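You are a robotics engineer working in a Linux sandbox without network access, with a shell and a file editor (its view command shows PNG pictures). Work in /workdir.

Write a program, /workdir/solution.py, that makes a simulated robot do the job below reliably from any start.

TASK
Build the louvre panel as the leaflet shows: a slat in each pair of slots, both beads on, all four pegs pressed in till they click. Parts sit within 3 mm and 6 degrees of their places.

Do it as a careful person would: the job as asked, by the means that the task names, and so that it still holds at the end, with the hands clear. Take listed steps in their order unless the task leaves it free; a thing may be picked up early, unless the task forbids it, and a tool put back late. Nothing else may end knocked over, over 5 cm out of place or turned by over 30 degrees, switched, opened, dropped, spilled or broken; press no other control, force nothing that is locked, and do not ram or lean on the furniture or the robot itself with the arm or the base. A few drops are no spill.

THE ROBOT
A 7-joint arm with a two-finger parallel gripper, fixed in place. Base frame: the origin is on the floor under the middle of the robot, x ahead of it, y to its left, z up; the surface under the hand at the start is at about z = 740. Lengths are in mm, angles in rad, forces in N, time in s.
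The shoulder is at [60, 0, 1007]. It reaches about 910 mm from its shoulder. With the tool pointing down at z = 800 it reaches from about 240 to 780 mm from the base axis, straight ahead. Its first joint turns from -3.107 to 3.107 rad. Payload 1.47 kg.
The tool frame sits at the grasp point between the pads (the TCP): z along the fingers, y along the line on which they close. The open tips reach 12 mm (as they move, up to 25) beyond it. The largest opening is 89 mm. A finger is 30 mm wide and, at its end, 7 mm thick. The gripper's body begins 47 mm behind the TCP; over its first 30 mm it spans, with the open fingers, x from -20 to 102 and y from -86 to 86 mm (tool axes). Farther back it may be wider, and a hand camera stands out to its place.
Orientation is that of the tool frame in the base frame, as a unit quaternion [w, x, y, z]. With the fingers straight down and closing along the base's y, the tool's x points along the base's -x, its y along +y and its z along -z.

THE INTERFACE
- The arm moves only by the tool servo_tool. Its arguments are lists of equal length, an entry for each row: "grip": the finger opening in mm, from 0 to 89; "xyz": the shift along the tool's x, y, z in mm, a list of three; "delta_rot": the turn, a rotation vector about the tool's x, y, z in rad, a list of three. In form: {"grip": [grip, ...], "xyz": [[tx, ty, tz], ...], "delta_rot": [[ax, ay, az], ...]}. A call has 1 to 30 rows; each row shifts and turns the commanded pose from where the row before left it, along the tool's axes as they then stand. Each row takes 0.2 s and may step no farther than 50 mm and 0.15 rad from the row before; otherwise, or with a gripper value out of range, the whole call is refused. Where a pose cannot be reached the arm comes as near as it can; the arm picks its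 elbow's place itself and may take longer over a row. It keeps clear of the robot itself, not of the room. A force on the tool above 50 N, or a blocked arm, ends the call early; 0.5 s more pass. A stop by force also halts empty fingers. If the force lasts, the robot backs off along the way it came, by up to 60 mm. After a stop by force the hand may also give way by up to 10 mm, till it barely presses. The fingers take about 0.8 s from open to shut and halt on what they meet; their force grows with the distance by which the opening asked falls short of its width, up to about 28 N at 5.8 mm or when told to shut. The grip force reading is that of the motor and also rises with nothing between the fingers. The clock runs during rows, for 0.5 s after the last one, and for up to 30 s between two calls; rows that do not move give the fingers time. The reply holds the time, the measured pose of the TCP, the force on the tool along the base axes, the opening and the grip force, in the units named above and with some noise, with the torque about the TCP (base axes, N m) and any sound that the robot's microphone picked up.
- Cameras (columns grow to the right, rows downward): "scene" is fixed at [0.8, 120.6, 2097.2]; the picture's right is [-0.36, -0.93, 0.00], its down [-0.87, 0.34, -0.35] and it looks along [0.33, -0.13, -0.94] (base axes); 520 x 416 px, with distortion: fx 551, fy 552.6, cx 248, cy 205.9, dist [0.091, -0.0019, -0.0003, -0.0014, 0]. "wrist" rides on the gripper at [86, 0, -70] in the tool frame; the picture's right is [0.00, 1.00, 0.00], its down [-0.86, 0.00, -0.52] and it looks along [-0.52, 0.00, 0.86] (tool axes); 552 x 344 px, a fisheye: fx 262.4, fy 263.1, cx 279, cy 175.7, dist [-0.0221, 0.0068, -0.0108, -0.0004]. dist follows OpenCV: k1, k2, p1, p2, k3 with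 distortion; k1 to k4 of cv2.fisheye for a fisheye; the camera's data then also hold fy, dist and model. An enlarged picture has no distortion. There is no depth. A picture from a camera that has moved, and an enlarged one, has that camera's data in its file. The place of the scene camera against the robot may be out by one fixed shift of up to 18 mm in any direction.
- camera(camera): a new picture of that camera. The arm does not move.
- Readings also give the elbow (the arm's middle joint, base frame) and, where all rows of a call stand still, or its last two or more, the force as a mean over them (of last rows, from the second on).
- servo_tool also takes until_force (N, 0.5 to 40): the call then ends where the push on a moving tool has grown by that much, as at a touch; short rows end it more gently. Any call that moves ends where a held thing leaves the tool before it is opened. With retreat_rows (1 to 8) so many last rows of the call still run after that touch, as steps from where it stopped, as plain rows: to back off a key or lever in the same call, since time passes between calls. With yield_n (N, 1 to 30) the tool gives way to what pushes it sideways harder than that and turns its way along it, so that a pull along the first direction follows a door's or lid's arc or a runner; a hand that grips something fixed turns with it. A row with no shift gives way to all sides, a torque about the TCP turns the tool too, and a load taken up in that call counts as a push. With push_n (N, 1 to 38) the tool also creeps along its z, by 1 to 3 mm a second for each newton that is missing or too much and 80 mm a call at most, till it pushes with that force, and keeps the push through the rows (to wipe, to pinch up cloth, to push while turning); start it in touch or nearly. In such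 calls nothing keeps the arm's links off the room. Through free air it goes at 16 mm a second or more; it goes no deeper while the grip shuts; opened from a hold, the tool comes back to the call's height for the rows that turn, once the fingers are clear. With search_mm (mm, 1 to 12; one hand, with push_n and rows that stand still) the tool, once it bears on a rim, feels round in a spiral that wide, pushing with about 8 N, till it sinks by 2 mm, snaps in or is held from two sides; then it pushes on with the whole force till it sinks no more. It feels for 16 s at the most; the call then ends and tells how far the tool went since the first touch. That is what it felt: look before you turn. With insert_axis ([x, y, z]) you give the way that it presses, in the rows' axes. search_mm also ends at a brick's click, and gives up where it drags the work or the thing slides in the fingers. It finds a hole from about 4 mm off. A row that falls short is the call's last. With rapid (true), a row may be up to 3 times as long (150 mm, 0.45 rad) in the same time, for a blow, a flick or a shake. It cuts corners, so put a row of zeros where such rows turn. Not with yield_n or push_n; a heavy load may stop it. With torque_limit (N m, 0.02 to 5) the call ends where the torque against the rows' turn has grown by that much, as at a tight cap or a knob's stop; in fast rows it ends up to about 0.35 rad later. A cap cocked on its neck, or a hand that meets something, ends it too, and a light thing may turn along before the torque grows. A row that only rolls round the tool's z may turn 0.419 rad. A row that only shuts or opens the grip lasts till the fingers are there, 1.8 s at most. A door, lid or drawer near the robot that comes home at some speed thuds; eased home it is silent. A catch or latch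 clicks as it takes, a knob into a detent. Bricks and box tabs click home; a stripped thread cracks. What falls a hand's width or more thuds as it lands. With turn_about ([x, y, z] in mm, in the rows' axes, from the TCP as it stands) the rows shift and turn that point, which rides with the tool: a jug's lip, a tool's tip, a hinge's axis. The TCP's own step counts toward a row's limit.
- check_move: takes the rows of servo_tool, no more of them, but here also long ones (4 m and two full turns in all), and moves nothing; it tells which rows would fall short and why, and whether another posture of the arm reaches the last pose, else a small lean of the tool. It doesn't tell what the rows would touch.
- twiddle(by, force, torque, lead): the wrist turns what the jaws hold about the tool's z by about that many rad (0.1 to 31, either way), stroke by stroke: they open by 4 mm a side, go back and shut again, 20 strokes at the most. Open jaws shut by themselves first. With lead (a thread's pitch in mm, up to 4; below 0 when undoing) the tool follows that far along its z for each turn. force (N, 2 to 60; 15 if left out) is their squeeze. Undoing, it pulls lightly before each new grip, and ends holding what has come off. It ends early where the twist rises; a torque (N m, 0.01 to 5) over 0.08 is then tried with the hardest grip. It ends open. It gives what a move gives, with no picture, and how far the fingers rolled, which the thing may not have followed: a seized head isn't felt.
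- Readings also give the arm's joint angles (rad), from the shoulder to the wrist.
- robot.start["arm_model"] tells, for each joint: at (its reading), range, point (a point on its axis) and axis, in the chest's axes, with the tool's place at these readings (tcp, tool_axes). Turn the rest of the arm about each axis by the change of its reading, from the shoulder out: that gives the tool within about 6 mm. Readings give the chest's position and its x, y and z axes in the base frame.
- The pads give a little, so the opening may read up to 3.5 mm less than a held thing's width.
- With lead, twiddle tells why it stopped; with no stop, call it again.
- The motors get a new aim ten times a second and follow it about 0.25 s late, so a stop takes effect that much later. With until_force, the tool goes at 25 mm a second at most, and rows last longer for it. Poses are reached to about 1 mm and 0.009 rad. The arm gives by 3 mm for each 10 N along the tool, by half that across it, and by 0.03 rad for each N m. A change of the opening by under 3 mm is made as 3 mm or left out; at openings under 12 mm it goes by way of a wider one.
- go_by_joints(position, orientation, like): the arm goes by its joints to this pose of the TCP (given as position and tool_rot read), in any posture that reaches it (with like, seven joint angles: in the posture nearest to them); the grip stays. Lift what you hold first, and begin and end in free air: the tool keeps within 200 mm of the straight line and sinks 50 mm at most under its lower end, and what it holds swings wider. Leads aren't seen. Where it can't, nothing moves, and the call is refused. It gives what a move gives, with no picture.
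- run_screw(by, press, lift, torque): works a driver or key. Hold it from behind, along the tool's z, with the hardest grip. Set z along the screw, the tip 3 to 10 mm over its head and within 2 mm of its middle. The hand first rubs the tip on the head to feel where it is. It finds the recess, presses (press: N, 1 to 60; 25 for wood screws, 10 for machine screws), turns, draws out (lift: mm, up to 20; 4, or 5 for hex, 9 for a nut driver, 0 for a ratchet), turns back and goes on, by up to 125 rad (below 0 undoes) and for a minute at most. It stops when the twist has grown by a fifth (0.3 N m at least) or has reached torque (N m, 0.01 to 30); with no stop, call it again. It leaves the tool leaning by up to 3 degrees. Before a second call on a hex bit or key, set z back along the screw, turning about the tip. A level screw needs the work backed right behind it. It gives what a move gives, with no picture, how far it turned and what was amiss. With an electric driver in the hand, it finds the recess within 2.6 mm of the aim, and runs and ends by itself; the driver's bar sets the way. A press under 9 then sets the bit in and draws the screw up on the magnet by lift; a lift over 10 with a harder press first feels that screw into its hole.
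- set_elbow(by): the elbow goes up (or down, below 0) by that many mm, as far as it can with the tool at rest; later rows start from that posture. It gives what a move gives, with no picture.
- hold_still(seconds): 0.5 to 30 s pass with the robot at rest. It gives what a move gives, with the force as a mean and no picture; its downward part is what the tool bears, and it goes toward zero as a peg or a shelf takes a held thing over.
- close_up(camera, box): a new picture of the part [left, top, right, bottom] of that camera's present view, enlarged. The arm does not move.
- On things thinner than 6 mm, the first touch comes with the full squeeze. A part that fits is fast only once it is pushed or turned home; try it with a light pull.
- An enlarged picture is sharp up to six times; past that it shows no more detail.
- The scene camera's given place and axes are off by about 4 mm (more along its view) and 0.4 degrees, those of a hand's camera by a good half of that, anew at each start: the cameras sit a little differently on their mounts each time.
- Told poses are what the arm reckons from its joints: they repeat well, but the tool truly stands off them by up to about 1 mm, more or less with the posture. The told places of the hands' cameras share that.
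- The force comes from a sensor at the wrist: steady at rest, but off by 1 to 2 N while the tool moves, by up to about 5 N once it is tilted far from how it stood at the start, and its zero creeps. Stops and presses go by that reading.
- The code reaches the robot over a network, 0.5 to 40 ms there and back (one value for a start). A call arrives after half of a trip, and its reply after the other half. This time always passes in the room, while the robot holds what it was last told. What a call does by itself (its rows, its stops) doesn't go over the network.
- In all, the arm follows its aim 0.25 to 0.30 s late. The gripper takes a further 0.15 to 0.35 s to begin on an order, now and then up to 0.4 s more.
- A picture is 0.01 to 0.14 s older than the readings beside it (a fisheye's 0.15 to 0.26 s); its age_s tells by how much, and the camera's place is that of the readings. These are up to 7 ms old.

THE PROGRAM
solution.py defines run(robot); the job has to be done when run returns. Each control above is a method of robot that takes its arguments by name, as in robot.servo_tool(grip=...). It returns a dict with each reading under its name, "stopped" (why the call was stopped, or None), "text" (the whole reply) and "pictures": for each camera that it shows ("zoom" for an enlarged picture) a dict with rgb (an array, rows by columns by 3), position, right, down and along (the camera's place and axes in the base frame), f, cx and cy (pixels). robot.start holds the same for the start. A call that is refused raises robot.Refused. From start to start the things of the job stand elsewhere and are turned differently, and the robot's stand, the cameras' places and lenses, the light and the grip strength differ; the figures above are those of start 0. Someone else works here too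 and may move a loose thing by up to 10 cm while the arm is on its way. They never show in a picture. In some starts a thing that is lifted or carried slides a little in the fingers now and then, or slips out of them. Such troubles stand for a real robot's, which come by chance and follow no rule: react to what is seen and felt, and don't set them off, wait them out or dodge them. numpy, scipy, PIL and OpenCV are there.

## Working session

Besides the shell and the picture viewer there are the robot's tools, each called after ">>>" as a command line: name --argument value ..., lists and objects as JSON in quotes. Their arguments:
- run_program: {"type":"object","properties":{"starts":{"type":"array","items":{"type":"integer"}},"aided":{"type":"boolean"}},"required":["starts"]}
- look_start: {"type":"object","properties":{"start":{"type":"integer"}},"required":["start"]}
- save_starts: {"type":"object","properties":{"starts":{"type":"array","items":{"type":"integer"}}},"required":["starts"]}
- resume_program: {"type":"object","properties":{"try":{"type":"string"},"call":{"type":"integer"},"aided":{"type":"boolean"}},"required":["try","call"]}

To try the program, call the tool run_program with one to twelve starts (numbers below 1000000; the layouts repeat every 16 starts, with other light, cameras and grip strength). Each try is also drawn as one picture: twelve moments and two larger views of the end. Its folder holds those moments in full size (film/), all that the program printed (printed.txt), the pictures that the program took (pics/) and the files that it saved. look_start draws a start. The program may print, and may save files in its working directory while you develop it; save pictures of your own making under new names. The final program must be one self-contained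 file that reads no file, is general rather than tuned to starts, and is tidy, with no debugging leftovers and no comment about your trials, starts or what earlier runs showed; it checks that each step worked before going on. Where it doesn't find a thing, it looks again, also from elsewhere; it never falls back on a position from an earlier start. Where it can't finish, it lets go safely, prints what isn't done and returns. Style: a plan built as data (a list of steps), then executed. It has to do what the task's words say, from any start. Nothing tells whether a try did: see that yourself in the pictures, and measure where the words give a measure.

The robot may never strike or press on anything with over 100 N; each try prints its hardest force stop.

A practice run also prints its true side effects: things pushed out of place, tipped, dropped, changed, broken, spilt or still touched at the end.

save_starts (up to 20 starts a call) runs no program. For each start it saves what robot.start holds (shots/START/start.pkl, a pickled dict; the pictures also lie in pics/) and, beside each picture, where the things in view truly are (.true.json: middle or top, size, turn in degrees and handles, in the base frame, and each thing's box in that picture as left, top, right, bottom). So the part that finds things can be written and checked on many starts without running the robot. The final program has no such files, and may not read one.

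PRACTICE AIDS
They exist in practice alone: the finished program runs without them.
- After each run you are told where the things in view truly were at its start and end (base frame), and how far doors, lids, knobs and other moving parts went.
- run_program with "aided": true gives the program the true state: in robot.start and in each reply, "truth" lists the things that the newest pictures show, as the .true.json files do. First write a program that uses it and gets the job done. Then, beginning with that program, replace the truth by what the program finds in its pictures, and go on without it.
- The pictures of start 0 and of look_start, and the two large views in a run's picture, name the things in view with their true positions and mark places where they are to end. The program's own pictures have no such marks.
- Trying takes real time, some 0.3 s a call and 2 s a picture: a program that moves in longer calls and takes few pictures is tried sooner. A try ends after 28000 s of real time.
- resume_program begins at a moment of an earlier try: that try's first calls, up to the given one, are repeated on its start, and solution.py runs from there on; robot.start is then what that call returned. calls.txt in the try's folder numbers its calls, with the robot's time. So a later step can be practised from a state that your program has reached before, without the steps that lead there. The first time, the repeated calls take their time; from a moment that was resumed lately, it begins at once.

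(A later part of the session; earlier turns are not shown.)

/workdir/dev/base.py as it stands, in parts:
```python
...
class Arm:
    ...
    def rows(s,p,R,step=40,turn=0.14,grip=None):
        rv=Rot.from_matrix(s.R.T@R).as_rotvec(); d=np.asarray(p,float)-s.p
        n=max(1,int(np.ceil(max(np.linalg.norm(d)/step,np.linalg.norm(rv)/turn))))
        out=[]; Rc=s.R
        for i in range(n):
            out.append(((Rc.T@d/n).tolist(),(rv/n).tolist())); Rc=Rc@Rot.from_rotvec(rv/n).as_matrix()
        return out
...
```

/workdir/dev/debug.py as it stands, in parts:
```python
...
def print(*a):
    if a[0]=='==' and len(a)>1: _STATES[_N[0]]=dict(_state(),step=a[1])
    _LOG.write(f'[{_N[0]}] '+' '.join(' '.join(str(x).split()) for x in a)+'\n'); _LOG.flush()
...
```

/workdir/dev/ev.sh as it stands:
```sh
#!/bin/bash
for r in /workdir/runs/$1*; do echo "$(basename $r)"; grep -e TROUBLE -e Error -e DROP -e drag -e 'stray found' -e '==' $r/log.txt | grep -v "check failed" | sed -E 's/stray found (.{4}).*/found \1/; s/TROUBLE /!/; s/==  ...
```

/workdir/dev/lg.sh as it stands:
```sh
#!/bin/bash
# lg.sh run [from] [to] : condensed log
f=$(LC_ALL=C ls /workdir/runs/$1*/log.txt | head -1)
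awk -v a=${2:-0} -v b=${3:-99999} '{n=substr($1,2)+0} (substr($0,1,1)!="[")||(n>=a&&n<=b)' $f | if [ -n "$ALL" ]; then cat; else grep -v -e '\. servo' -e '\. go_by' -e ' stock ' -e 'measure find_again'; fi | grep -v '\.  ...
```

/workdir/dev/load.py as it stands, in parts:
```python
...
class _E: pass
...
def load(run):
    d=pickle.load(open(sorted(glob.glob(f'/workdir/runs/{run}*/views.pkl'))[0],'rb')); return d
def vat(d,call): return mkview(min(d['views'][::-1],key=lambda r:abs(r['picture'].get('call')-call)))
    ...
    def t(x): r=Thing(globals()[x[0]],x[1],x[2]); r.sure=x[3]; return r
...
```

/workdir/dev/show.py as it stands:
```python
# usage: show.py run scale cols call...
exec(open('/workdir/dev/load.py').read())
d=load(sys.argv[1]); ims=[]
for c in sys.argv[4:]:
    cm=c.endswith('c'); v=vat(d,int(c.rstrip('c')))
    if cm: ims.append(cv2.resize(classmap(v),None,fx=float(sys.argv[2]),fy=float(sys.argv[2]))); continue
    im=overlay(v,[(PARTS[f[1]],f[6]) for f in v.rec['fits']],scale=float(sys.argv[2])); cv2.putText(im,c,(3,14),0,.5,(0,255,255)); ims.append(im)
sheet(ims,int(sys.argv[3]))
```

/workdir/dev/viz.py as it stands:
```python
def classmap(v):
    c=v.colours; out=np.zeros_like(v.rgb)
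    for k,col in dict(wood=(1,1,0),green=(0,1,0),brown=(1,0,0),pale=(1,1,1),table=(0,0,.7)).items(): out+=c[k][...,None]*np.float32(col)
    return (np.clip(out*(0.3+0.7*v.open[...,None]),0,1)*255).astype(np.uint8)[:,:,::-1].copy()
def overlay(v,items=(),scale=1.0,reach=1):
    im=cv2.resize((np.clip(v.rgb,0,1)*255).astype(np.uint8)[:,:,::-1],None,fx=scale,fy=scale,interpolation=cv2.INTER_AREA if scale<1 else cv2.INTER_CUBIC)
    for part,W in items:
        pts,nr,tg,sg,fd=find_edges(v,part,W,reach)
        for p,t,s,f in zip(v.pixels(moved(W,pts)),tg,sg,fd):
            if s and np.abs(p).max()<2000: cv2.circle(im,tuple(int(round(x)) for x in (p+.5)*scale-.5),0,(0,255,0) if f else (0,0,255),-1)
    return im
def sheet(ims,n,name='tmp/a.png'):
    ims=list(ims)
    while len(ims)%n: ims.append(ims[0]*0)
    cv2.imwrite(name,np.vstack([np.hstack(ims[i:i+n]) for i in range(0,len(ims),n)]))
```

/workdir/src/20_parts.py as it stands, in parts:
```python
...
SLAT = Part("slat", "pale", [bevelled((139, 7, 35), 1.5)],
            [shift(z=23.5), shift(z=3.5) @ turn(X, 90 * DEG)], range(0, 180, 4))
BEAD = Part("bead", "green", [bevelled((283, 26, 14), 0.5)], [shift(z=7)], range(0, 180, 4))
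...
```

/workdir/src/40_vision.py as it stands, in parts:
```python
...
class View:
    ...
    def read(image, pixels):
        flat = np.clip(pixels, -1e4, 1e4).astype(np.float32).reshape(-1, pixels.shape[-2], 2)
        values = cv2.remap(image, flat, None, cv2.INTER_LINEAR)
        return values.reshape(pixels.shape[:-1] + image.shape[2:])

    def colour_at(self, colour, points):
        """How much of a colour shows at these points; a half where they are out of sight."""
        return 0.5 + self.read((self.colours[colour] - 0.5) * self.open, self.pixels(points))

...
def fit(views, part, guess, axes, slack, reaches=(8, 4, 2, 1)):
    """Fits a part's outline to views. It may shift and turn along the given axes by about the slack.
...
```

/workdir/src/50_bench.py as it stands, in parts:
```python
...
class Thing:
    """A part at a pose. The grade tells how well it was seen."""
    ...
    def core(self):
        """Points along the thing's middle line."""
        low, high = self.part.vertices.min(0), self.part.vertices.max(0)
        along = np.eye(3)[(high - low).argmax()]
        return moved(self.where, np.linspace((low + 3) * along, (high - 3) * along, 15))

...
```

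>>> run_program --starts '[13,3,4,10]' --aided true

```text
start 13: the program ran to its end; ended at 2725 s after 1208 calls; force stops 0; side effects: none; picture: runs/027_start13/film.png
truly, at the start (base frame, mm): louvre slat middle [534.0, 482.0, 763.0], turned -90.0 degrees; louvre slat middle [533.0, 450.0, 763.0], turned -90.0 degrees; louvre slat middle [533.0, 418.0, 763.0], turned -90.0 degrees; louvre slat middle [533.0, 386.0, 763.0], turned -90.0 degrees; louvre slat middle [533.0, 354.0, 763.0], turned -90.0 degrees; louvre slat middle [533.0, 322.0, 763.0], turned -90.0 degrees; louvre slat middle [533.0, 290.0, 763.0], turned -90.0 degrees; louvre bead middle [536.0, -290.0, 747.0], turned 177.0 degrees; louvre bead middle [631.0, -206.0, 747.0], turned 12.0 degrees; bead peg middle [470.0, -405.0, 746.0], turned 139.0 degrees; bead peg middle [389.0, -224.0, 746.0], turned 158.0 degrees; bead peg middle [580.0, -413.0, 746.0], turned 168.0 degrees; bead peg middle [395.0, -468.0, 746.0], turned 155.0 degrees; louvre frame middle [532.0, 51.0, 759.0], turned -90.0 degrees
truly, at the end (base frame, mm): louvre slat middle [534.0, 482.0, 763.0], turned -90.0 degrees; louvre slat middle [533.0, 450.0, 763.0], turned -90.0 degrees; louvre slat middle [532.0, 88.0, 759.0], turned -91.0 degrees; louvre slat middle [532.0, 124.0, 759.0], turned -91.0 degrees; louvre slat middle [539.0, 239.0, 759.0], turned -90.0 degrees; louvre slat middle [533.0, 160.0, 759.0], turned -91.0 degrees; louvre slat middle [520.0, 257.0, 748.0], turned -90.0 degrees; louvre bead middle [457.0, 53.0, 782.0], turned 89.0 degrees; louvre bead middle [605.0, 51.0, 782.0], turned -91.0 degrees; bead peg middle [470.0, -405.0, 746.0], turned 139.0 degrees; bead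 peg middle [389.0, -224.0, 746.0], turned 158.0 degrees; bead peg middle [580.0, -413.0, 746.0], turned 168.0 degrees; bead peg middle [395.0, -468.0, 746.0], turned 155.0 degrees; louvre frame middle [531.0, 52.0, 759.0], turned -91.0 degrees; leaflet middle [883.0, 104.0, 873.0], turned -87.0 degrees

start 3: the program ran to its end; ended at 816 s after 476 calls; force stops 0; side effects: none; picture: runs/027_start3/film.png
truly, at the start (base frame, mm): louvre slat middle [512.0, 406.0, 763.0], turned -95.0 degrees; louvre slat middle [510.0, 374.0, 763.0], turned -95.0 degrees; louvre slat middle [507.0, 342.0, 763.0], turned -95.0 degrees; louvre slat middle [504.0, 310.0, 763.0], turned -95.0 degrees; louvre slat middle [501.0, 278.0, 763.0], turned -95.0 degrees; louvre slat middle [499.0, 246.0, 763.0], turned -95.0 degrees; louvre slat middle [496.0, 215.0, 763.0], turned -95.0 degrees; louvre bead middle [557.0, -532.0, 747.0], turned 8.0 degrees; louvre bead middle [403.0, -340.0, 747.0], turned -4.0 degrees; bead peg middle [271.0, -276.0, 746.0], turned -179.0 degrees; bead peg middle [334.0, -221.0, 746.0], turned -93.0 degrees; bead peg middle [404.0, -285.0, 746.0], turned -59.0 degrees; bead peg middle [296.0, -456.0, 746.0], turned -158.0 degrees; louvre frame middle [476.0, -24.0, 759.0], turned -95.0 degrees; leaflet middle [828.0, 55.0, 873.0], turned -76.0 degrees
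truly, at the end (base frame, mm): louvre slat middle [512.0, 406.0, 763.0], turned -95.0 degrees; louvre slat middle [510.0, 374.0, 763.0], turned -95.0 degrees; louvre slat middle [507.0, 342.0, 763.0], turned -95.0 degrees; louvre slat middle [504.0, 310.0, 763.0], turned -95.0 degrees; louvre slat middle [479.0, 13.0, 759.0], turned -95.0 degrees; louvre slat middle [482.0, 49.0, 759.0], turned -95.0 degrees; louvre slat middle [485.0, 85.0, 759.0], turned 85.0 degrees; louvre bead middle [401.0, -17.0, 782.0], turned -95.0 degrees; louvre bead middle [548.0, -30.0, 782.0], turned -95.0 degrees; bead peg middle [271.0, -276.0, 746.0], turned -179.0 degrees; bead peg middle [334.0, -221.0, 746.0], turned -93.0 degrees; bead peg middle [404.0, -285.0, 746.0], turned -59.0 degrees; bead peg middle [296.0, -456.0, 746.0], turned -158.0 degrees; louvre frame middle [475.0, -23.0, 759.0], turned -95.0 degrees; leaflet middle [828.0, 55.0, 873.0], turned -76.0 degrees

start 4: the program ran to its end; ended at 679 s after 419 calls; force stops 0; side effects: none; picture: runs/027_start4/film.png
truly, at the start (base frame, mm): louvre slat middle [631.0, 464.0, 763.0], turned -91.0 degrees; louvre slat middle [630.0, 432.0, 763.0], turned -91.0 degrees; louvre slat middle [630.0, 400.0, 763.0], turned -91.0 degrees; louvre slat middle [629.0, 368.0, 763.0], turned -91.0 degrees; louvre slat middle [628.0, 336.0, 763.0], turned -91.0 degrees; louvre slat middle [627.0, 304.0, 763.0], turned -91.0 degrees; louvre slat middle [627.0, 272.0, 763.0], turned -91.0 degrees; louvre bead middle [560.0, -199.0, 747.0], turned -12.0 degrees; louvre bead middle [455.0, -421.0, 747.0], turned 88.0 degrees; bead peg middle [721.0, -434.0, 746.0], turned -27.0 degrees; bead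 peg middle [736.0, -173.0, 746.0], turned -135.0 degrees; bead peg middle [701.0, -291.0, 746.0], turned -110.0 degrees; bead peg middle [451.0, -54.0, 746.0], turned -145.0 degrees; louvre frame middle [621.0, 33.0, 759.0], turned -91.0 degrees
truly, at the end (base frame, mm): louvre slat middle [631.0, 464.0, 763.0], turned -91.0 degrees; louvre slat middle [630.0, 432.0, 763.0], turned -91.0 degrees; louvre slat middle [630.0, 400.0, 763.0], turned -91.0 degrees; louvre slat middle [629.0, 368.0, 763.0], turned -91.0 degrees; louvre slat middle [626.0, 336.0, 764.0], turned -91.0 degrees; louvre slat middle [611.0, 98.0, 764.0], turned 179.0 degrees; louvre slat middle [625.0, 142.0, 759.0], turned 89.0 degrees; louvre bead middle [560.0, -199.0, 747.0], turned -12.0 degrees; louvre bead middle [455.0, -421.0, 747.0], turned 88.0 degrees; bead peg middle [721.0, -434.0, 746.0], turned -27.0 degrees; bead peg middle [736.0, -173.0, 746.0], turned -135.0 degrees; bead peg middle [701.0, -291.0, 746.0], turned -110.0 degrees; bead peg middle [451.0, -54.0, 746.0], turned -146.0 degrees; louvre frame middle [622.0, 33.0, 759.0], turned -91.0 degrees; leaflet middle [955.0, -84.0, 873.0], turned -90.0 degrees

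start 10: the program ran to its end; ended at 857 s after 507 calls; force stops 0; side effects: none; picture: runs/027_start10/film.png
truly, at the start (base frame, mm): louvre slat middle [533.0, 530.0, 763.0], turned -88.0 degrees; louvre slat middle [534.0, 498.0, 763.0], turned -88.0 degrees; louvre slat middle [535.0, 466.0, 763.0], turned -88.0 degrees; louvre slat middle [537.0, 434.0, 763.0], turned -88.0 degrees; louvre slat middle [538.0, 402.0, 763.0], turned -88.0 degrees; louvre slat middle [539.0, 370.0, 763.0], turned -88.0 degrees; louvre slat middle [541.0, 338.0, 763.0], turned -88.0 degrees; louvre bead middle [400.0, 28.0, 747.0], turned -99.0 degrees; louvre bead middle [489.0, -194.0, 747.0], turned 161.0 degrees; bead peg middle [645.0, -340.0, 746.0], turned -103.0 degrees; bead peg middle [661.0, -267.0, 746.0], turned -175.0 degrees; bead peg middle [512.0, -393.0, 746.0], turned -102.0 degrees; bead peg middle [708.0, -19.0, 746.0], turned -21.0 degrees; louvre frame middle [550.0, 99.0, 759.0], turned -88.0 degrees; leaflet middle [850.0, 128.0, 873.0], turned -87.0 degrees
truly, at the end (base frame, mm): louvre slat middle [533.0, 530.0, 763.0], turned -88.0 degrees; louvre slat middle [534.0, 498.0, 763.0], turned -88.0 degrees; louvre slat middle [535.0, 466.0, 763.0], turned -88.0 degrees; louvre slat middle [537.0, 434.0, 763.0], turned -88.0 degrees; louvre slat middle [548.0, 172.0, 759.0], turned -88.0 degrees; louvre slat middle [549.0, 136.0, 759.0], turned 92.0 degrees; louvre slat middle [547.0, 208.0, 759.0], turned -88.0 degrees; louvre bead middle [624.0, 103.0, 782.0], turned -88.0 degrees; louvre bead middle [476.0, 98.0, 782.0], turned 92.0 degrees; bead peg middle [645.0, -340.0, 746.0], turned -103.0 degrees; bead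 peg middle [661.0, -267.0, 746.0], turned -175.0 degrees; bead peg middle [512.0, -393.0, 746.0], turned -102.0 degrees; bead peg middle [708.0, -19.0, 746.0], turned -21.0 degrees; louvre frame middle [550.0, 100.0, 759.0], turned -88.0 degrees; leaflet middle [850.0, 128.0, 873.0], turned -87.0 degrees
```

```bash
cd /workdir; sed -i "s/-e DROP/-e DROP -e drag/" dev/ev.sh; dev/ev.sh 027
```

```text
027_start10
[1] == find the frame;[23] slat 1;[39] DROP slat [-73.38 -19.8 41.41];[43] !the slat left the fingers;[47] slat 1;[56] found 1.0 ;[79] found 0.89;[88] found 0.96;[151] slat 2;[167] DROP slat [-232.96 2.58 55.24];[170] !the slat left the fingers;[174] slat 2;[183] found 0.58;[192] found 0.95;[215] found 0.89;[224] found 0.99;[254] slat 3;[318] bead 1;[334] DROP bead [12.94 40.78 46.61];[338] !the bead left the fingers;[348] bead 1;[357] found 0.93;[379] found 0.75;[388] found 0.83;[434] bead 2;[445] !the bead is no longer where it was;[457] bead 2;[466] found 0.63;[475] found 0.84;[507] == all done;
027_start13
[1] == find the frame;[23] slat 1;[39] DROP slat [-169.65 -10.9 52.52];[42] !the slat left the fingers;[46] slat 1;[55] found 1.0 ;[64] found 1.0 ;[73] found 0.91;[104] slat 2;[120] DROP slat [-186.16 1.37 53.03];[123] !the slat left the fingers;[127] slat 2;[136] found 0.92;[145] found 0.96;[152] !the fingers missed the slat;[164] found 0.85;[164] drag [80. 0. 0.];[170] dragged [-0.1 0.2 -0.2];[185] found 0.86;[194] found 0.87;[194] drag [43.3 25. 0. ];[199] dragged [ 0. 0. -0.5];[214] found 0.87;[223] found 0.87;[223] drag [43.3 25. 0. ];[228] dragged [-0.2 0.1 -0.4];[243] found 0.87;[252] found 0.87;[252] drag [32.14 38.3 0. ];[257] dragged [-0.1 0.2 -0.2];[272] found 0.89;[281] found 0.88;[281] drag [43.3 25. 0. ];[286] dragged [-0.4 0.2 -0.2];[301]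 found 0.87;[310] found 0.87;[310] drag [43.3 25. 0. ];[315] dragged [-0.2 0.3 0. ];[330] found 0.86;[339] found 0.87;[339] drag [43.3 25. 0. ];[344] dragged [-0.3 0.6 0. ];[359] found 0.87;[368] found 0.87;[368] drag [43.3 25. 0. ];
027_start3
[1] == find the frame;[23] slat 1;[39] DROP slat [-136.71 -15.04 50.36];[42] !the slat left the fingers;[51] slat 1;[61] found 1.0 ;[84] found 0.87;[93] found 0.94;[159] slat 2;[175] DROP slat [-143.77 -3.43 50.14];[178] !the slat left the fingers;[182] slat 2;[191] found 0.92;[200] found 0.85;[221] found 0.72;[252] slat 3;[283] bead 1;[292] !the fingers met something over the bead;[304] bead 1;[313] found 0.79;[322] found 0.85;[338] DROP bead [388.8 93.24 44.9 ];[342] !the bead left the fingers;[352] bead 1;[361] found 0.0 ;[370] found 0.58;[379] found 0.85;[388] found 0.85;[397] found 0.84;[406] found 0.67;[415] found 0.81;[444] bead 2;[476] == all done;
027_start4
[1] == find the frame;[23] slat 1;[39] DROP slat [-125.78 -15.95 53.32];[42] !the slat left the fingers;[51] slat 1;[61] found 1.0 ;[84] found 0.60;[93] found 0.55;[104] !the slat is no longer where it was;[110] slat 1;[119] found 0.81;[128] found 0.97;[194] slat 2;[210] DROP slat [-76.8 -13.48 56.46];[213] !the slat left the fingers;[217] slat 2;[226] found 0.74;[235] found 0.72;[244] found 0.61;[289] !the slat cannot be made out in the fingers;[313] slat 2;[332] !the slat cannot be made out in the fingers;[348] slat 2;[367] !the slat cannot be made out in the fingers;[383] slat 2;[402] !the slat cannot be made out in the fingers;
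```

```bash
cd /workdir && ALL=1 W=190 dev/lg.sh 027_start13 145 170 | grep -v -e stock -e go_by | tail -16;  ALL=1 W=190 dev/lg.sh 027_start3 286 292;  ALL=1 W=190 dev/lg.sh 027_start10 437 445 | grep -v servo; ALL=1 W=190 dev/lg.sh 027_start4 93 104 | grep -v -e servo -e go_by; N=300 dev/ev.sh 027_start13 | tr ';' '\n' | grep -A30 "bead 1" | grep -v found | head -20; python3 dev/show.py 027_start13 0.5 5 130 133 136 158 161; cp tmp/a.png tmp/b.png; python3 dev/show.py 027_start4 0.5 5 220 223 226 229 289; python3 -c "
import cv2,numpy as np; cv2.imwrite('tmp/a.png',np.vstack([cv2.imread('tmp/b.png'),cv2.imread('tmp/a.png')]))"
```

```text
[149] . servo t 250.6 [521.6, 284.2, 819.6] F [0.0, -0.1, 0.0] w 48.8   
[150] . servo t 253.6 [520.1, 265.4, 780.1] F [-0.1, 0.1, -0.1] w 48.8 touch  
[151] . servo t 255.1 [520.4, 267.2, 782.3] F [0.1, 2.9, 3.6] w 0.0   
[152] . servo t 257.1 [520.2, 267.3, 782.5] F [-0.1, 0.0, 0.0] w 48.8   
[152] TROUBLE the fingers missed the slat
[153] . servo t 258.7 [519.9, 268.1, 788.9] F [-0.1, -0.2, -0.2] w 48.8   
[154] . servo t 260.4 [521.4, 287.3, 828.2] F [-0.6, -0.3, -0.2] w 48.8   
[155] . servo t 261.8 [522.1, 287.1, 828.0] F [-0.1, -0.2, -0.3] w 88.8   
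[164] stray found 0.8508982062339783 [[ 1. 0.07 -0.07 539.78] [ -0.04 -0.33 -0.94 242.86] [ -0.08 0.94 -0.33 769. ] [ 0. 0. 0. 1. ]]
[164] drag [80. 0. 0.]
[165] . servo t 279.6 [548.5, 226.6, 946.3] F [0.0, 0.2, -0.2] w 0.0   
[167] . servo t 291.6 [540.0, 242.4, 792.7] F [-0.2, 0.0, -0.1] w 0.0 touch  
[168] . servo t 292.3 [539.9, 242.6, 791.2] F [-0.1, 0.1, -0.2] w 0.0   
[169] . servo t 298.9 [629.6, 242.5, 791.0] F [-0.3, 0.3, -0.2] w 0.0 touch  
[170] . servo t 299.9 [636.2, 242.5, 791.6] F [-0.1, 0.2, -0.2] w 0.0 touch  
[170] dragged [-0.1 0.2 -0.2]
[286] stock 286 0.8s ['block? [ 433 -406 755] 0.79', 'bead [ 556 -531 747] 1.00']
[287] . servo t 489.6 [542.1, -517.0, 934.1] F [-0.2, 0.3, -0.5] w 56.0   
[288] . go_by t 492.8 [531.3, -534.3, 820.1] F [-0.3, 0.2, 0.0] w 56.0   
[290] measure find_again bead grade 1.00 [0.25 0.15 0. ] [ 0. 0. -0.03] true-fit [ 0.6 -0.8 -0.1] tilt 0
[291] . servo t 496.1 [531.1, -534.3, 815.8] F [-0.6, 0.0, 0.1] w 35.8   
[292] . servo t 499.2 [531.5, -534.4, 778.2] F [-0.7, 0.4, 0.9] w 35.8 touch stopped in row 12: TOUCHED 
[292] TROUBLE the fingers met something over the bead
[437] stock 437 1.0s ['block [ 557 -286 755] 0.80', 'bead [ 490 -194 747] 0.97', 'peg [ 516 -393 747] 0.86', 'peg? [ 663 -265 747] 0.59']
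[439] . go_by t 753.1 [514.1, -202.5, 820.3] F [1.0, 0.1, -0.1] w 56.0   
[441] measure find_again bead grade 1.00 [-0.19 0.41 0. ] [0. 0. 0.02] true-fit [-1. 0.1 -0.5] tilt 0
[445] measure find_again bead grade 0.00 [0. 0. 0.] [0. 0. 0.] true-fit [86. 48.1 -0.5] tilt 0
[445] TROUBLE the bead is no longer where it was
[93] stock 87 0.6s ['slat [632 464 763] 0.99', 'slat [631 400 763] 0.91', 'slat [630 368 763] 0.68', 'slat [631 432 763] 0.65', 'slat? [629 336 763] 0.60', 'slat? [629 304 763] 0.60']
[93] stock 90 0.6s ['slat [633 463 763] 0.94', 'slat [632 431 763] 0.86', 'slat [631 399 763] 0.76', 'slat [631 367 763] 0.64', 'slat? [630 335 763] 0.61', 'slat? [629 303 763] 0.56', 'slat?
[93] stock 93 0.6s ['slat [630 367 763] 0.91', 'slat [631 399 763] 0.87', 'slat [629 303 763] 0.82', 'slat [632 431 763] 0.74', 'slat [629 335 763] 0.68', 'slat [632 463 763] 0.67', 'slat? [
[93] stray found 0.5592096447944641 [[ -1. -0.02 0.01 630.91] [ 0.02 -0.95 0.32 404.3 ] [ 0. 0.32 0.95 791.36] [ 0. 0. 0. 1. ]]
[96] stock 96 0.4s ['slat [466 136 743] 0.87', 'slat? [482 143 763] 0.39', 'slat? [459 146 763] 0.35', 'peg [453 -56 746] 0.90']
[100] measure find_again slat grade 0.96 [-0.26 0.03 0. ] [-0. 0. -0.02] true-fit [-1.2 0.2 -0. ] tilt 90
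[104] measure find_again slat grade 0.00 [0. 0. 0.] [0. 0. 0.] true-fit [-22.2 -91.8 -0. ] tilt 90
[104] TROUBLE the slat is no longer where it was
[751] bead 1
[769] drag [32.14 38.3 0. ]
[774] dragged [-0.4 0.6 -0.3]
[798] drag [32.14 38.3 0. ]
[803] dragged [-0.1 0.7 -0.1]
[827] drag [32.14 38.3 0. ]
[832] dragged [-0.3 0.7 -0.2]
[856] drag [32.14 38.3 0. ]
[861] dragged [-0.2 0.6 -0.4]
[885] drag [32.14 38.3 0. ]
[890] dragged [-0.4 0.4 -0.1]
[914] drag [38.3 32.14 0. ]
[919] dragged [-0.4 0.4 0. ]
[943] drag [32.14 38.3 0. ]
[948] dragged [-0.3 0.6 -0.4]
--
[1071] bead 1
[1159] bead 2
[1165] drag [ 9.64 11.49 0. ]
[1170] dragged [-1.6 -0.3 3.7]
```

View /workdir/tmp/a.png

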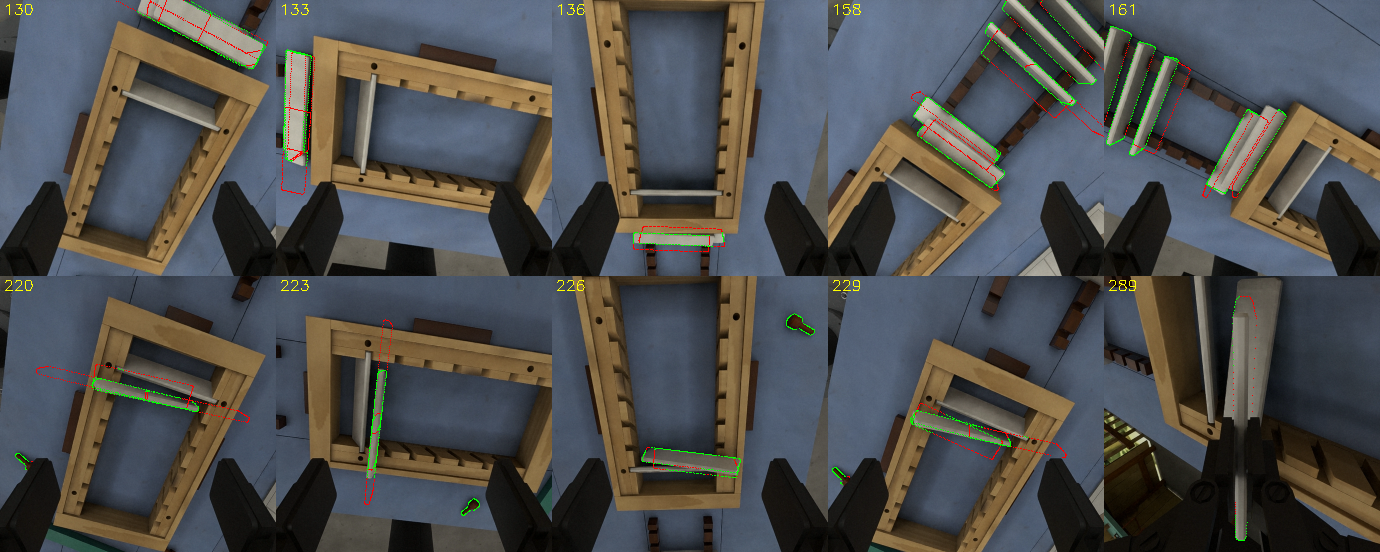

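```bash
cd /workdir && cat > tmp/t4.py <<'EOF'
exec(open('/workdir/dev/load.py').read())
import re; rows=[]
for run in sorted(glob.glob('runs/02[67]*')):
    d=pickle.load(open(run+'/views.pkl','rb')); n=0
    for l in open(run+'/log.txt'):
        if 'stray found' not in l or 'None' in l: continue
        x=[float(a) for a in re.findall(r'-?\d+\.?\d*',l)]; call,score=int(x[0]),x[1]; w=np.array(x[2:]).reshape(4,4); w[:3,:3]=Rotation.from_matrix(w[:3,:3]).as_matrix()
        if score<0.5 or score>0.9 or n>14: continue
        n+=1
        vs=[vat(d,c) for c in (call-6,call-3,call)]
        part=max((SLAT,BEAD),key=lambda p:sum(v.colour_at(p.colour,Thing(p,w).core()).mean() for v in vs))
        w2,ag,ins=fit(vs,part,w,w[:3,:3],(2,2,2,.1,.03,.03),(3,2,1))
        e=min(np.linalg.norm(w2[:3,3]-t['centre']) for v in vs for t in v.truth if t['name'].endswith(part.name))
        rows.append((e<4,part.name,round(score,2),round(float(ag),2),round(float(e))))
for ok in (True,False):
    for p in('slat','bead'): print(ok,p,sorted(r[2:5-ok] for r in rows if r[0]==ok and r[1]==p))
EOF
python3 tmp/t4.py
```

```text
Traceback (most recent call last):
  File "/workdir/tmp/t4.py", line 13, in <module>
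    e=min(np.linalg.norm(w2[:3,3]-t['centre']) for v in vs for t in v.truth if t['name'].endswith(part.name))
ValueError: min() iterable argument is empty
```

```bash
cd /workdir && wc -l src/*.py && cat build.sh && cat src/10_geometry.py src/20_parts.py
```

```text
  107 src/10_geometry.py
  102 src/20_parts.py
  110 src/30_arm.py
  312 src/40_vision.py
  204 src/50_bench.py
  446 src/60_worker.py
  436 src/70_steps.py
 1717 total
#!/bin/bash
# ./build.sh [dev files...]  -> solution.py
cd /workdir; cat src/*.py "$@" > solution.py; python3 dev/lint.py
"""Builds the louvre panel: seven slats, two beads, four pegs.

Everything is found with the wrist camera, which is calibrated on the frame's
four holes. Poses are 4 x 4 matrices in the base frame, lengths are in mm.
"""
import collections
import functools
import itertools

import cv2
import numpy as np
from scipy.ndimage import gaussian_filter1d
from scipy.optimize import least_squares
from scipy.spatial import cKDTree
from scipy.spatial.transform import Rotation

X, Y, Z = np.eye(3)
DEG = np.pi / 180


class Trouble(Exception):
    """A step did not work out."""


# ---------------------------------------------------------------- geometry

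def unit(v):
    return v / np.linalg.norm(v, axis=-1, keepdims=True)


def level(v):
    """The horizontal direction of a vector."""
    return unit(np.array([v[0], v[1], 0.0]))


def heading(v):
    return np.arctan2(v[1], v[0])


def pose(place=(0, 0, 0), axes=np.eye(3)):
    result = np.eye(4)
    result[:3, :3], result[:3, 3] = axes, place
    return result


def pose_yz(place, y, z):
    return pose(place, np.column_stack([np.cross(y, z), y, z]))


def shift(x=0.0, y=0.0, z=0.0):
    return pose((x, y, z))


def turn(axis, angle):
    return pose(axes=Rotation.from_rotvec(axis * angle).as_matrix())


def nudge(step):
    """The pose of a shift (first three numbers) and a turn (last three)."""
    return pose(step[:3], Rotation.from_rotvec(step[3:]).as_matrix())


def inverse(a):
    return pose(-a[:3, :3].T @ a[:3, 3], a[:3, :3].T)


def step_between(a, b):
    """The step for which a @ nudge(step) is b."""
    change = inverse(a) @ b
    return np.r_[change[:3, 3], Rotation.from_matrix(change[:3, :3]).as_rotvec()]


def apart(a, b):
    """The distance and the angle between two poses."""
    step = step_between(a, b)
    return np.linalg.norm(step[:3]), np.linalg.norm(step[3:])


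def moved(a, points):
    return np.asarray(points, float) @ a[:3, :3].T + a[:3, 3]


def corners(xs, ys, zs):
    return np.array(list(itertools.product(xs, ys, zs)), float)


def box_skin(xs, ys, zs, pitch):
    """Points all over the surface of a box."""
    ticks = [np.linspace(a, b, int(np.ceil(abs(b - a) / pitch)) + 1) for a, b in (xs, ys, zs)]
    points = np.stack(np.meshgrid(*ticks), -1).reshape(-1, 3)
    return points[((points == points.min(0)) | (points == points.max(0))).any(1)]


class Box:
    """A solid box, given by its ranges in the axes of a pose."""

    def __init__(self, where, xs, ys, zs):
        ranges = np.array([xs, ys, zs], float)
        self.into = inverse(where @ pose(ranges.mean(1)))
        self.half = np.ptp(ranges, axis=1) / 2
        self.top = moved(where, corners(*ranges))[:, 2].max()

    def distance(self, points):
        beyond = np.abs(moved(self.into, points)) - self.half
        return np.linalg.norm(np.maximum(beyond, 0), axis=-1) + np.minimum(beyond.max(-1), 0)


# ------------------------------------------------------------------- parts

TABLE_Z = 740.0      # first guess; measured together with the frame
TABLE_TINT = np.array([0.88, 1.0, 1.2])
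WIDE_OPEN = 89.0
PAD_HALF = 15.5      # half the width of a finger
HOVER = 50.0         # height over a grasp for the last look

# The frame's axes: origin amid its holes on the rebate's floor, x along the
# beads toward the side that the slots lean to, z up.
REBATE_HEIGHT, RIM = 35.0, 4.0
FRAME_HOLES = corners((-100, 100), (-78, 78), (0,))
SLOT_LEAN = 35 * DEG
SLOT_MOUTHS = 10.3 + 36.0 * np.arange(-3, 4)
SLAT_SEAT = 19.4     # from a slot's mouth down to the middle of its slat
COMB_OFFSET = 48.0   # from the rack's middle line to either comb
BEAD_HEIGHT = 14.0
BEAD_HOLES = corners((-100, 100), (4.5,), (7,))
BEAD_PLACE = shift(y=73.5, z=7)
BLOCK_HOLES = corners((-66, -22, 22, 66), (0,), (15,))
PEG_TIP, PEG_HEAD = 32.5, 13.0
PEG_SLOPE = 9 * DEG  # a lying peg rests on its head and its tip
LEAFLET_LEAN = 27 * DEG


def bevelled(size, bevel):
    half = np.array(size) / 2
    return np.vstack([corners(*[(-h, h) for h in half - bevel * (1 - axis)]) for axis in np.eye(3)])


def turned(profile):
    angles = np.arange(0, 360, 10) * DEG
    return np.array([(r * np.cos(a), r * np.sin(a), z) for z, r in profile for a in angles])


class Part:
    """A kind of thing: its colour, its convex solids and the ways it rests over the table."""

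    def __init__(self, name, colour, solids, rests, yaws):
        self.name, self.colour, self.solids, self.rests = name, colour, solids, rests
        self.yaws = np.array(yaws) * DEG
        self.vertices = np.vstack(solids)
        self.ranges = [np.column_stack([solid.min(0), solid.max(0)]) for solid in solids]
        self.skin = np.vstack([box_skin(*ranges, 8) for ranges in self.ranges])
        self.radius = np.linalg.norm(self.vertices, axis=1).max()

    def boxes(self, where):
        return [Box(where, *ranges) for ranges in self.ranges]


SLAT = Part("slat", "pale", [bevelled((139, 7, 35), 1.5)],
            [shift(z=23.5), shift(z=3.5) @ turn(X, 90 * DEG)], range(0, 180, 4))
BEAD = Part("bead", "green", [bevelled((283, 26, 14), 0.5)], [shift(z=7)], range(0, 180, 4))
PEG = Part("peg", "brown",
           [turned([(-6.5, 5.5), (-4.5, 7.5), (6.5, 7.5)]), turned([(6.5, 3.5), (31, 3.5), (PEG_TIP, 2)])],
           [shift(z=8.4) @ turn(Y, 90 * DEG + PEG_SLOPE)], range(0, 360, 15))
SHANK = Part("peg", "brown", [turned([(6.5, 3.5), (31, 3.5)])], [], [])  # less the chamfer, which mirrors the bead
BLOCK = Part("block", "wood", [bevelled((184, 40, 30), 0.5)], [shift(z=15)], range(0, 180, 5))
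COMB = Part("rack", "brown",  # the piece of the rack around one slat
            [corners(xs, (-17, 17), (-23.5, -4)) for xs in ((-59, -38), (38, 59))], [], [])
CLEATS = Part("cleats", "brown",  # they hold the frame, with some play
              [corners(xs, ys, (-35, -21)) * (side, side, 1)
               for xs, ys in (((170, 190), (-32, 32)), ((-52, 52), (97, 117))) for side in (1, -1)], [], [])
FRAME = Part("frame", "wood",
             [corners(xs, ys, (-REBATE_HEIGHT, RIM)) for xs, ys in (
                 ((-170, -142), (-97, 97)), ((142, 170), (-97, 97)),
                 ((-142, 142), (-97, -60)), ((-142, 142), (60, 97)))],
             [shift(z=REBATE_HEIGHT)], range(0, 180, 4))


def frame_boxes(frame):
    low = -REBATE_HEIGHT
    half = [((142, 170), (-97, 97), (low, RIM)), ((-142, 142), (87, 97), (low, RIM)), ((-142, 142), (60, 87), (low, 0))]
    return [Box(frame @ turn(Z, yaw), *ranges) for yaw in (0, np.pi) for ranges in half]


def tip_reach(opening):
    """How far the finger tips stand out beyond the TCP."""
    return np.interp(opening, (0, 20, 45, 65, 89), (24.6, 25.0, 23.4, 19.8, 12.0))


def hand_boxes(opening):
    """The ranges of the hand's pieces in the tool's axes: those of the fingers, those of the body."""
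    tip, gap = tip_reach(opening), opening / 2
    finger = [((-PAD_HALF, PAD_HALF), (gap, gap + 7), (tip - 40, tip)),
              ((-8, 8), (gap + 7, gap + 14), (tip - 40, tip - 9)),
              ((-15, 15), (gap + 2, gap + 19), (tip - 50, tip - 40)),
              ((-15, 15), (gap + 5, gap + 33), (tip - 57, tip - 50)),
              ((-12, 12), (gap + 5, min(gap + 52, 86)), (tip - 72, tip - 57))]
    fingers = finger + [(xs, (-ys[1], -ys[0]), zs) for xs, ys, zs in finger]
    body = [((-28, 28), (-53, 53), (-80, -47)), ((-37, 37), (-53, 53), (-150, -80)),
            ((70, 108), (-13, 13), (-96, -60)), ((37, 80), (-6, 6), (-125, -85)),
            ((-56, -33), (-15, 15), (-122, -80)), ((-40, 40), (-40, 40), (-290, -150))]
    return fingers, body


@functools.lru_cache(maxsize=None)
def hand_skin(opening):
    fingers, body = hand_boxes(opening)
    return np.vstack([box_skin(*ranges, 6) for ranges in fingers] + [box_skin(*ranges, 18) for ranges in body])
```

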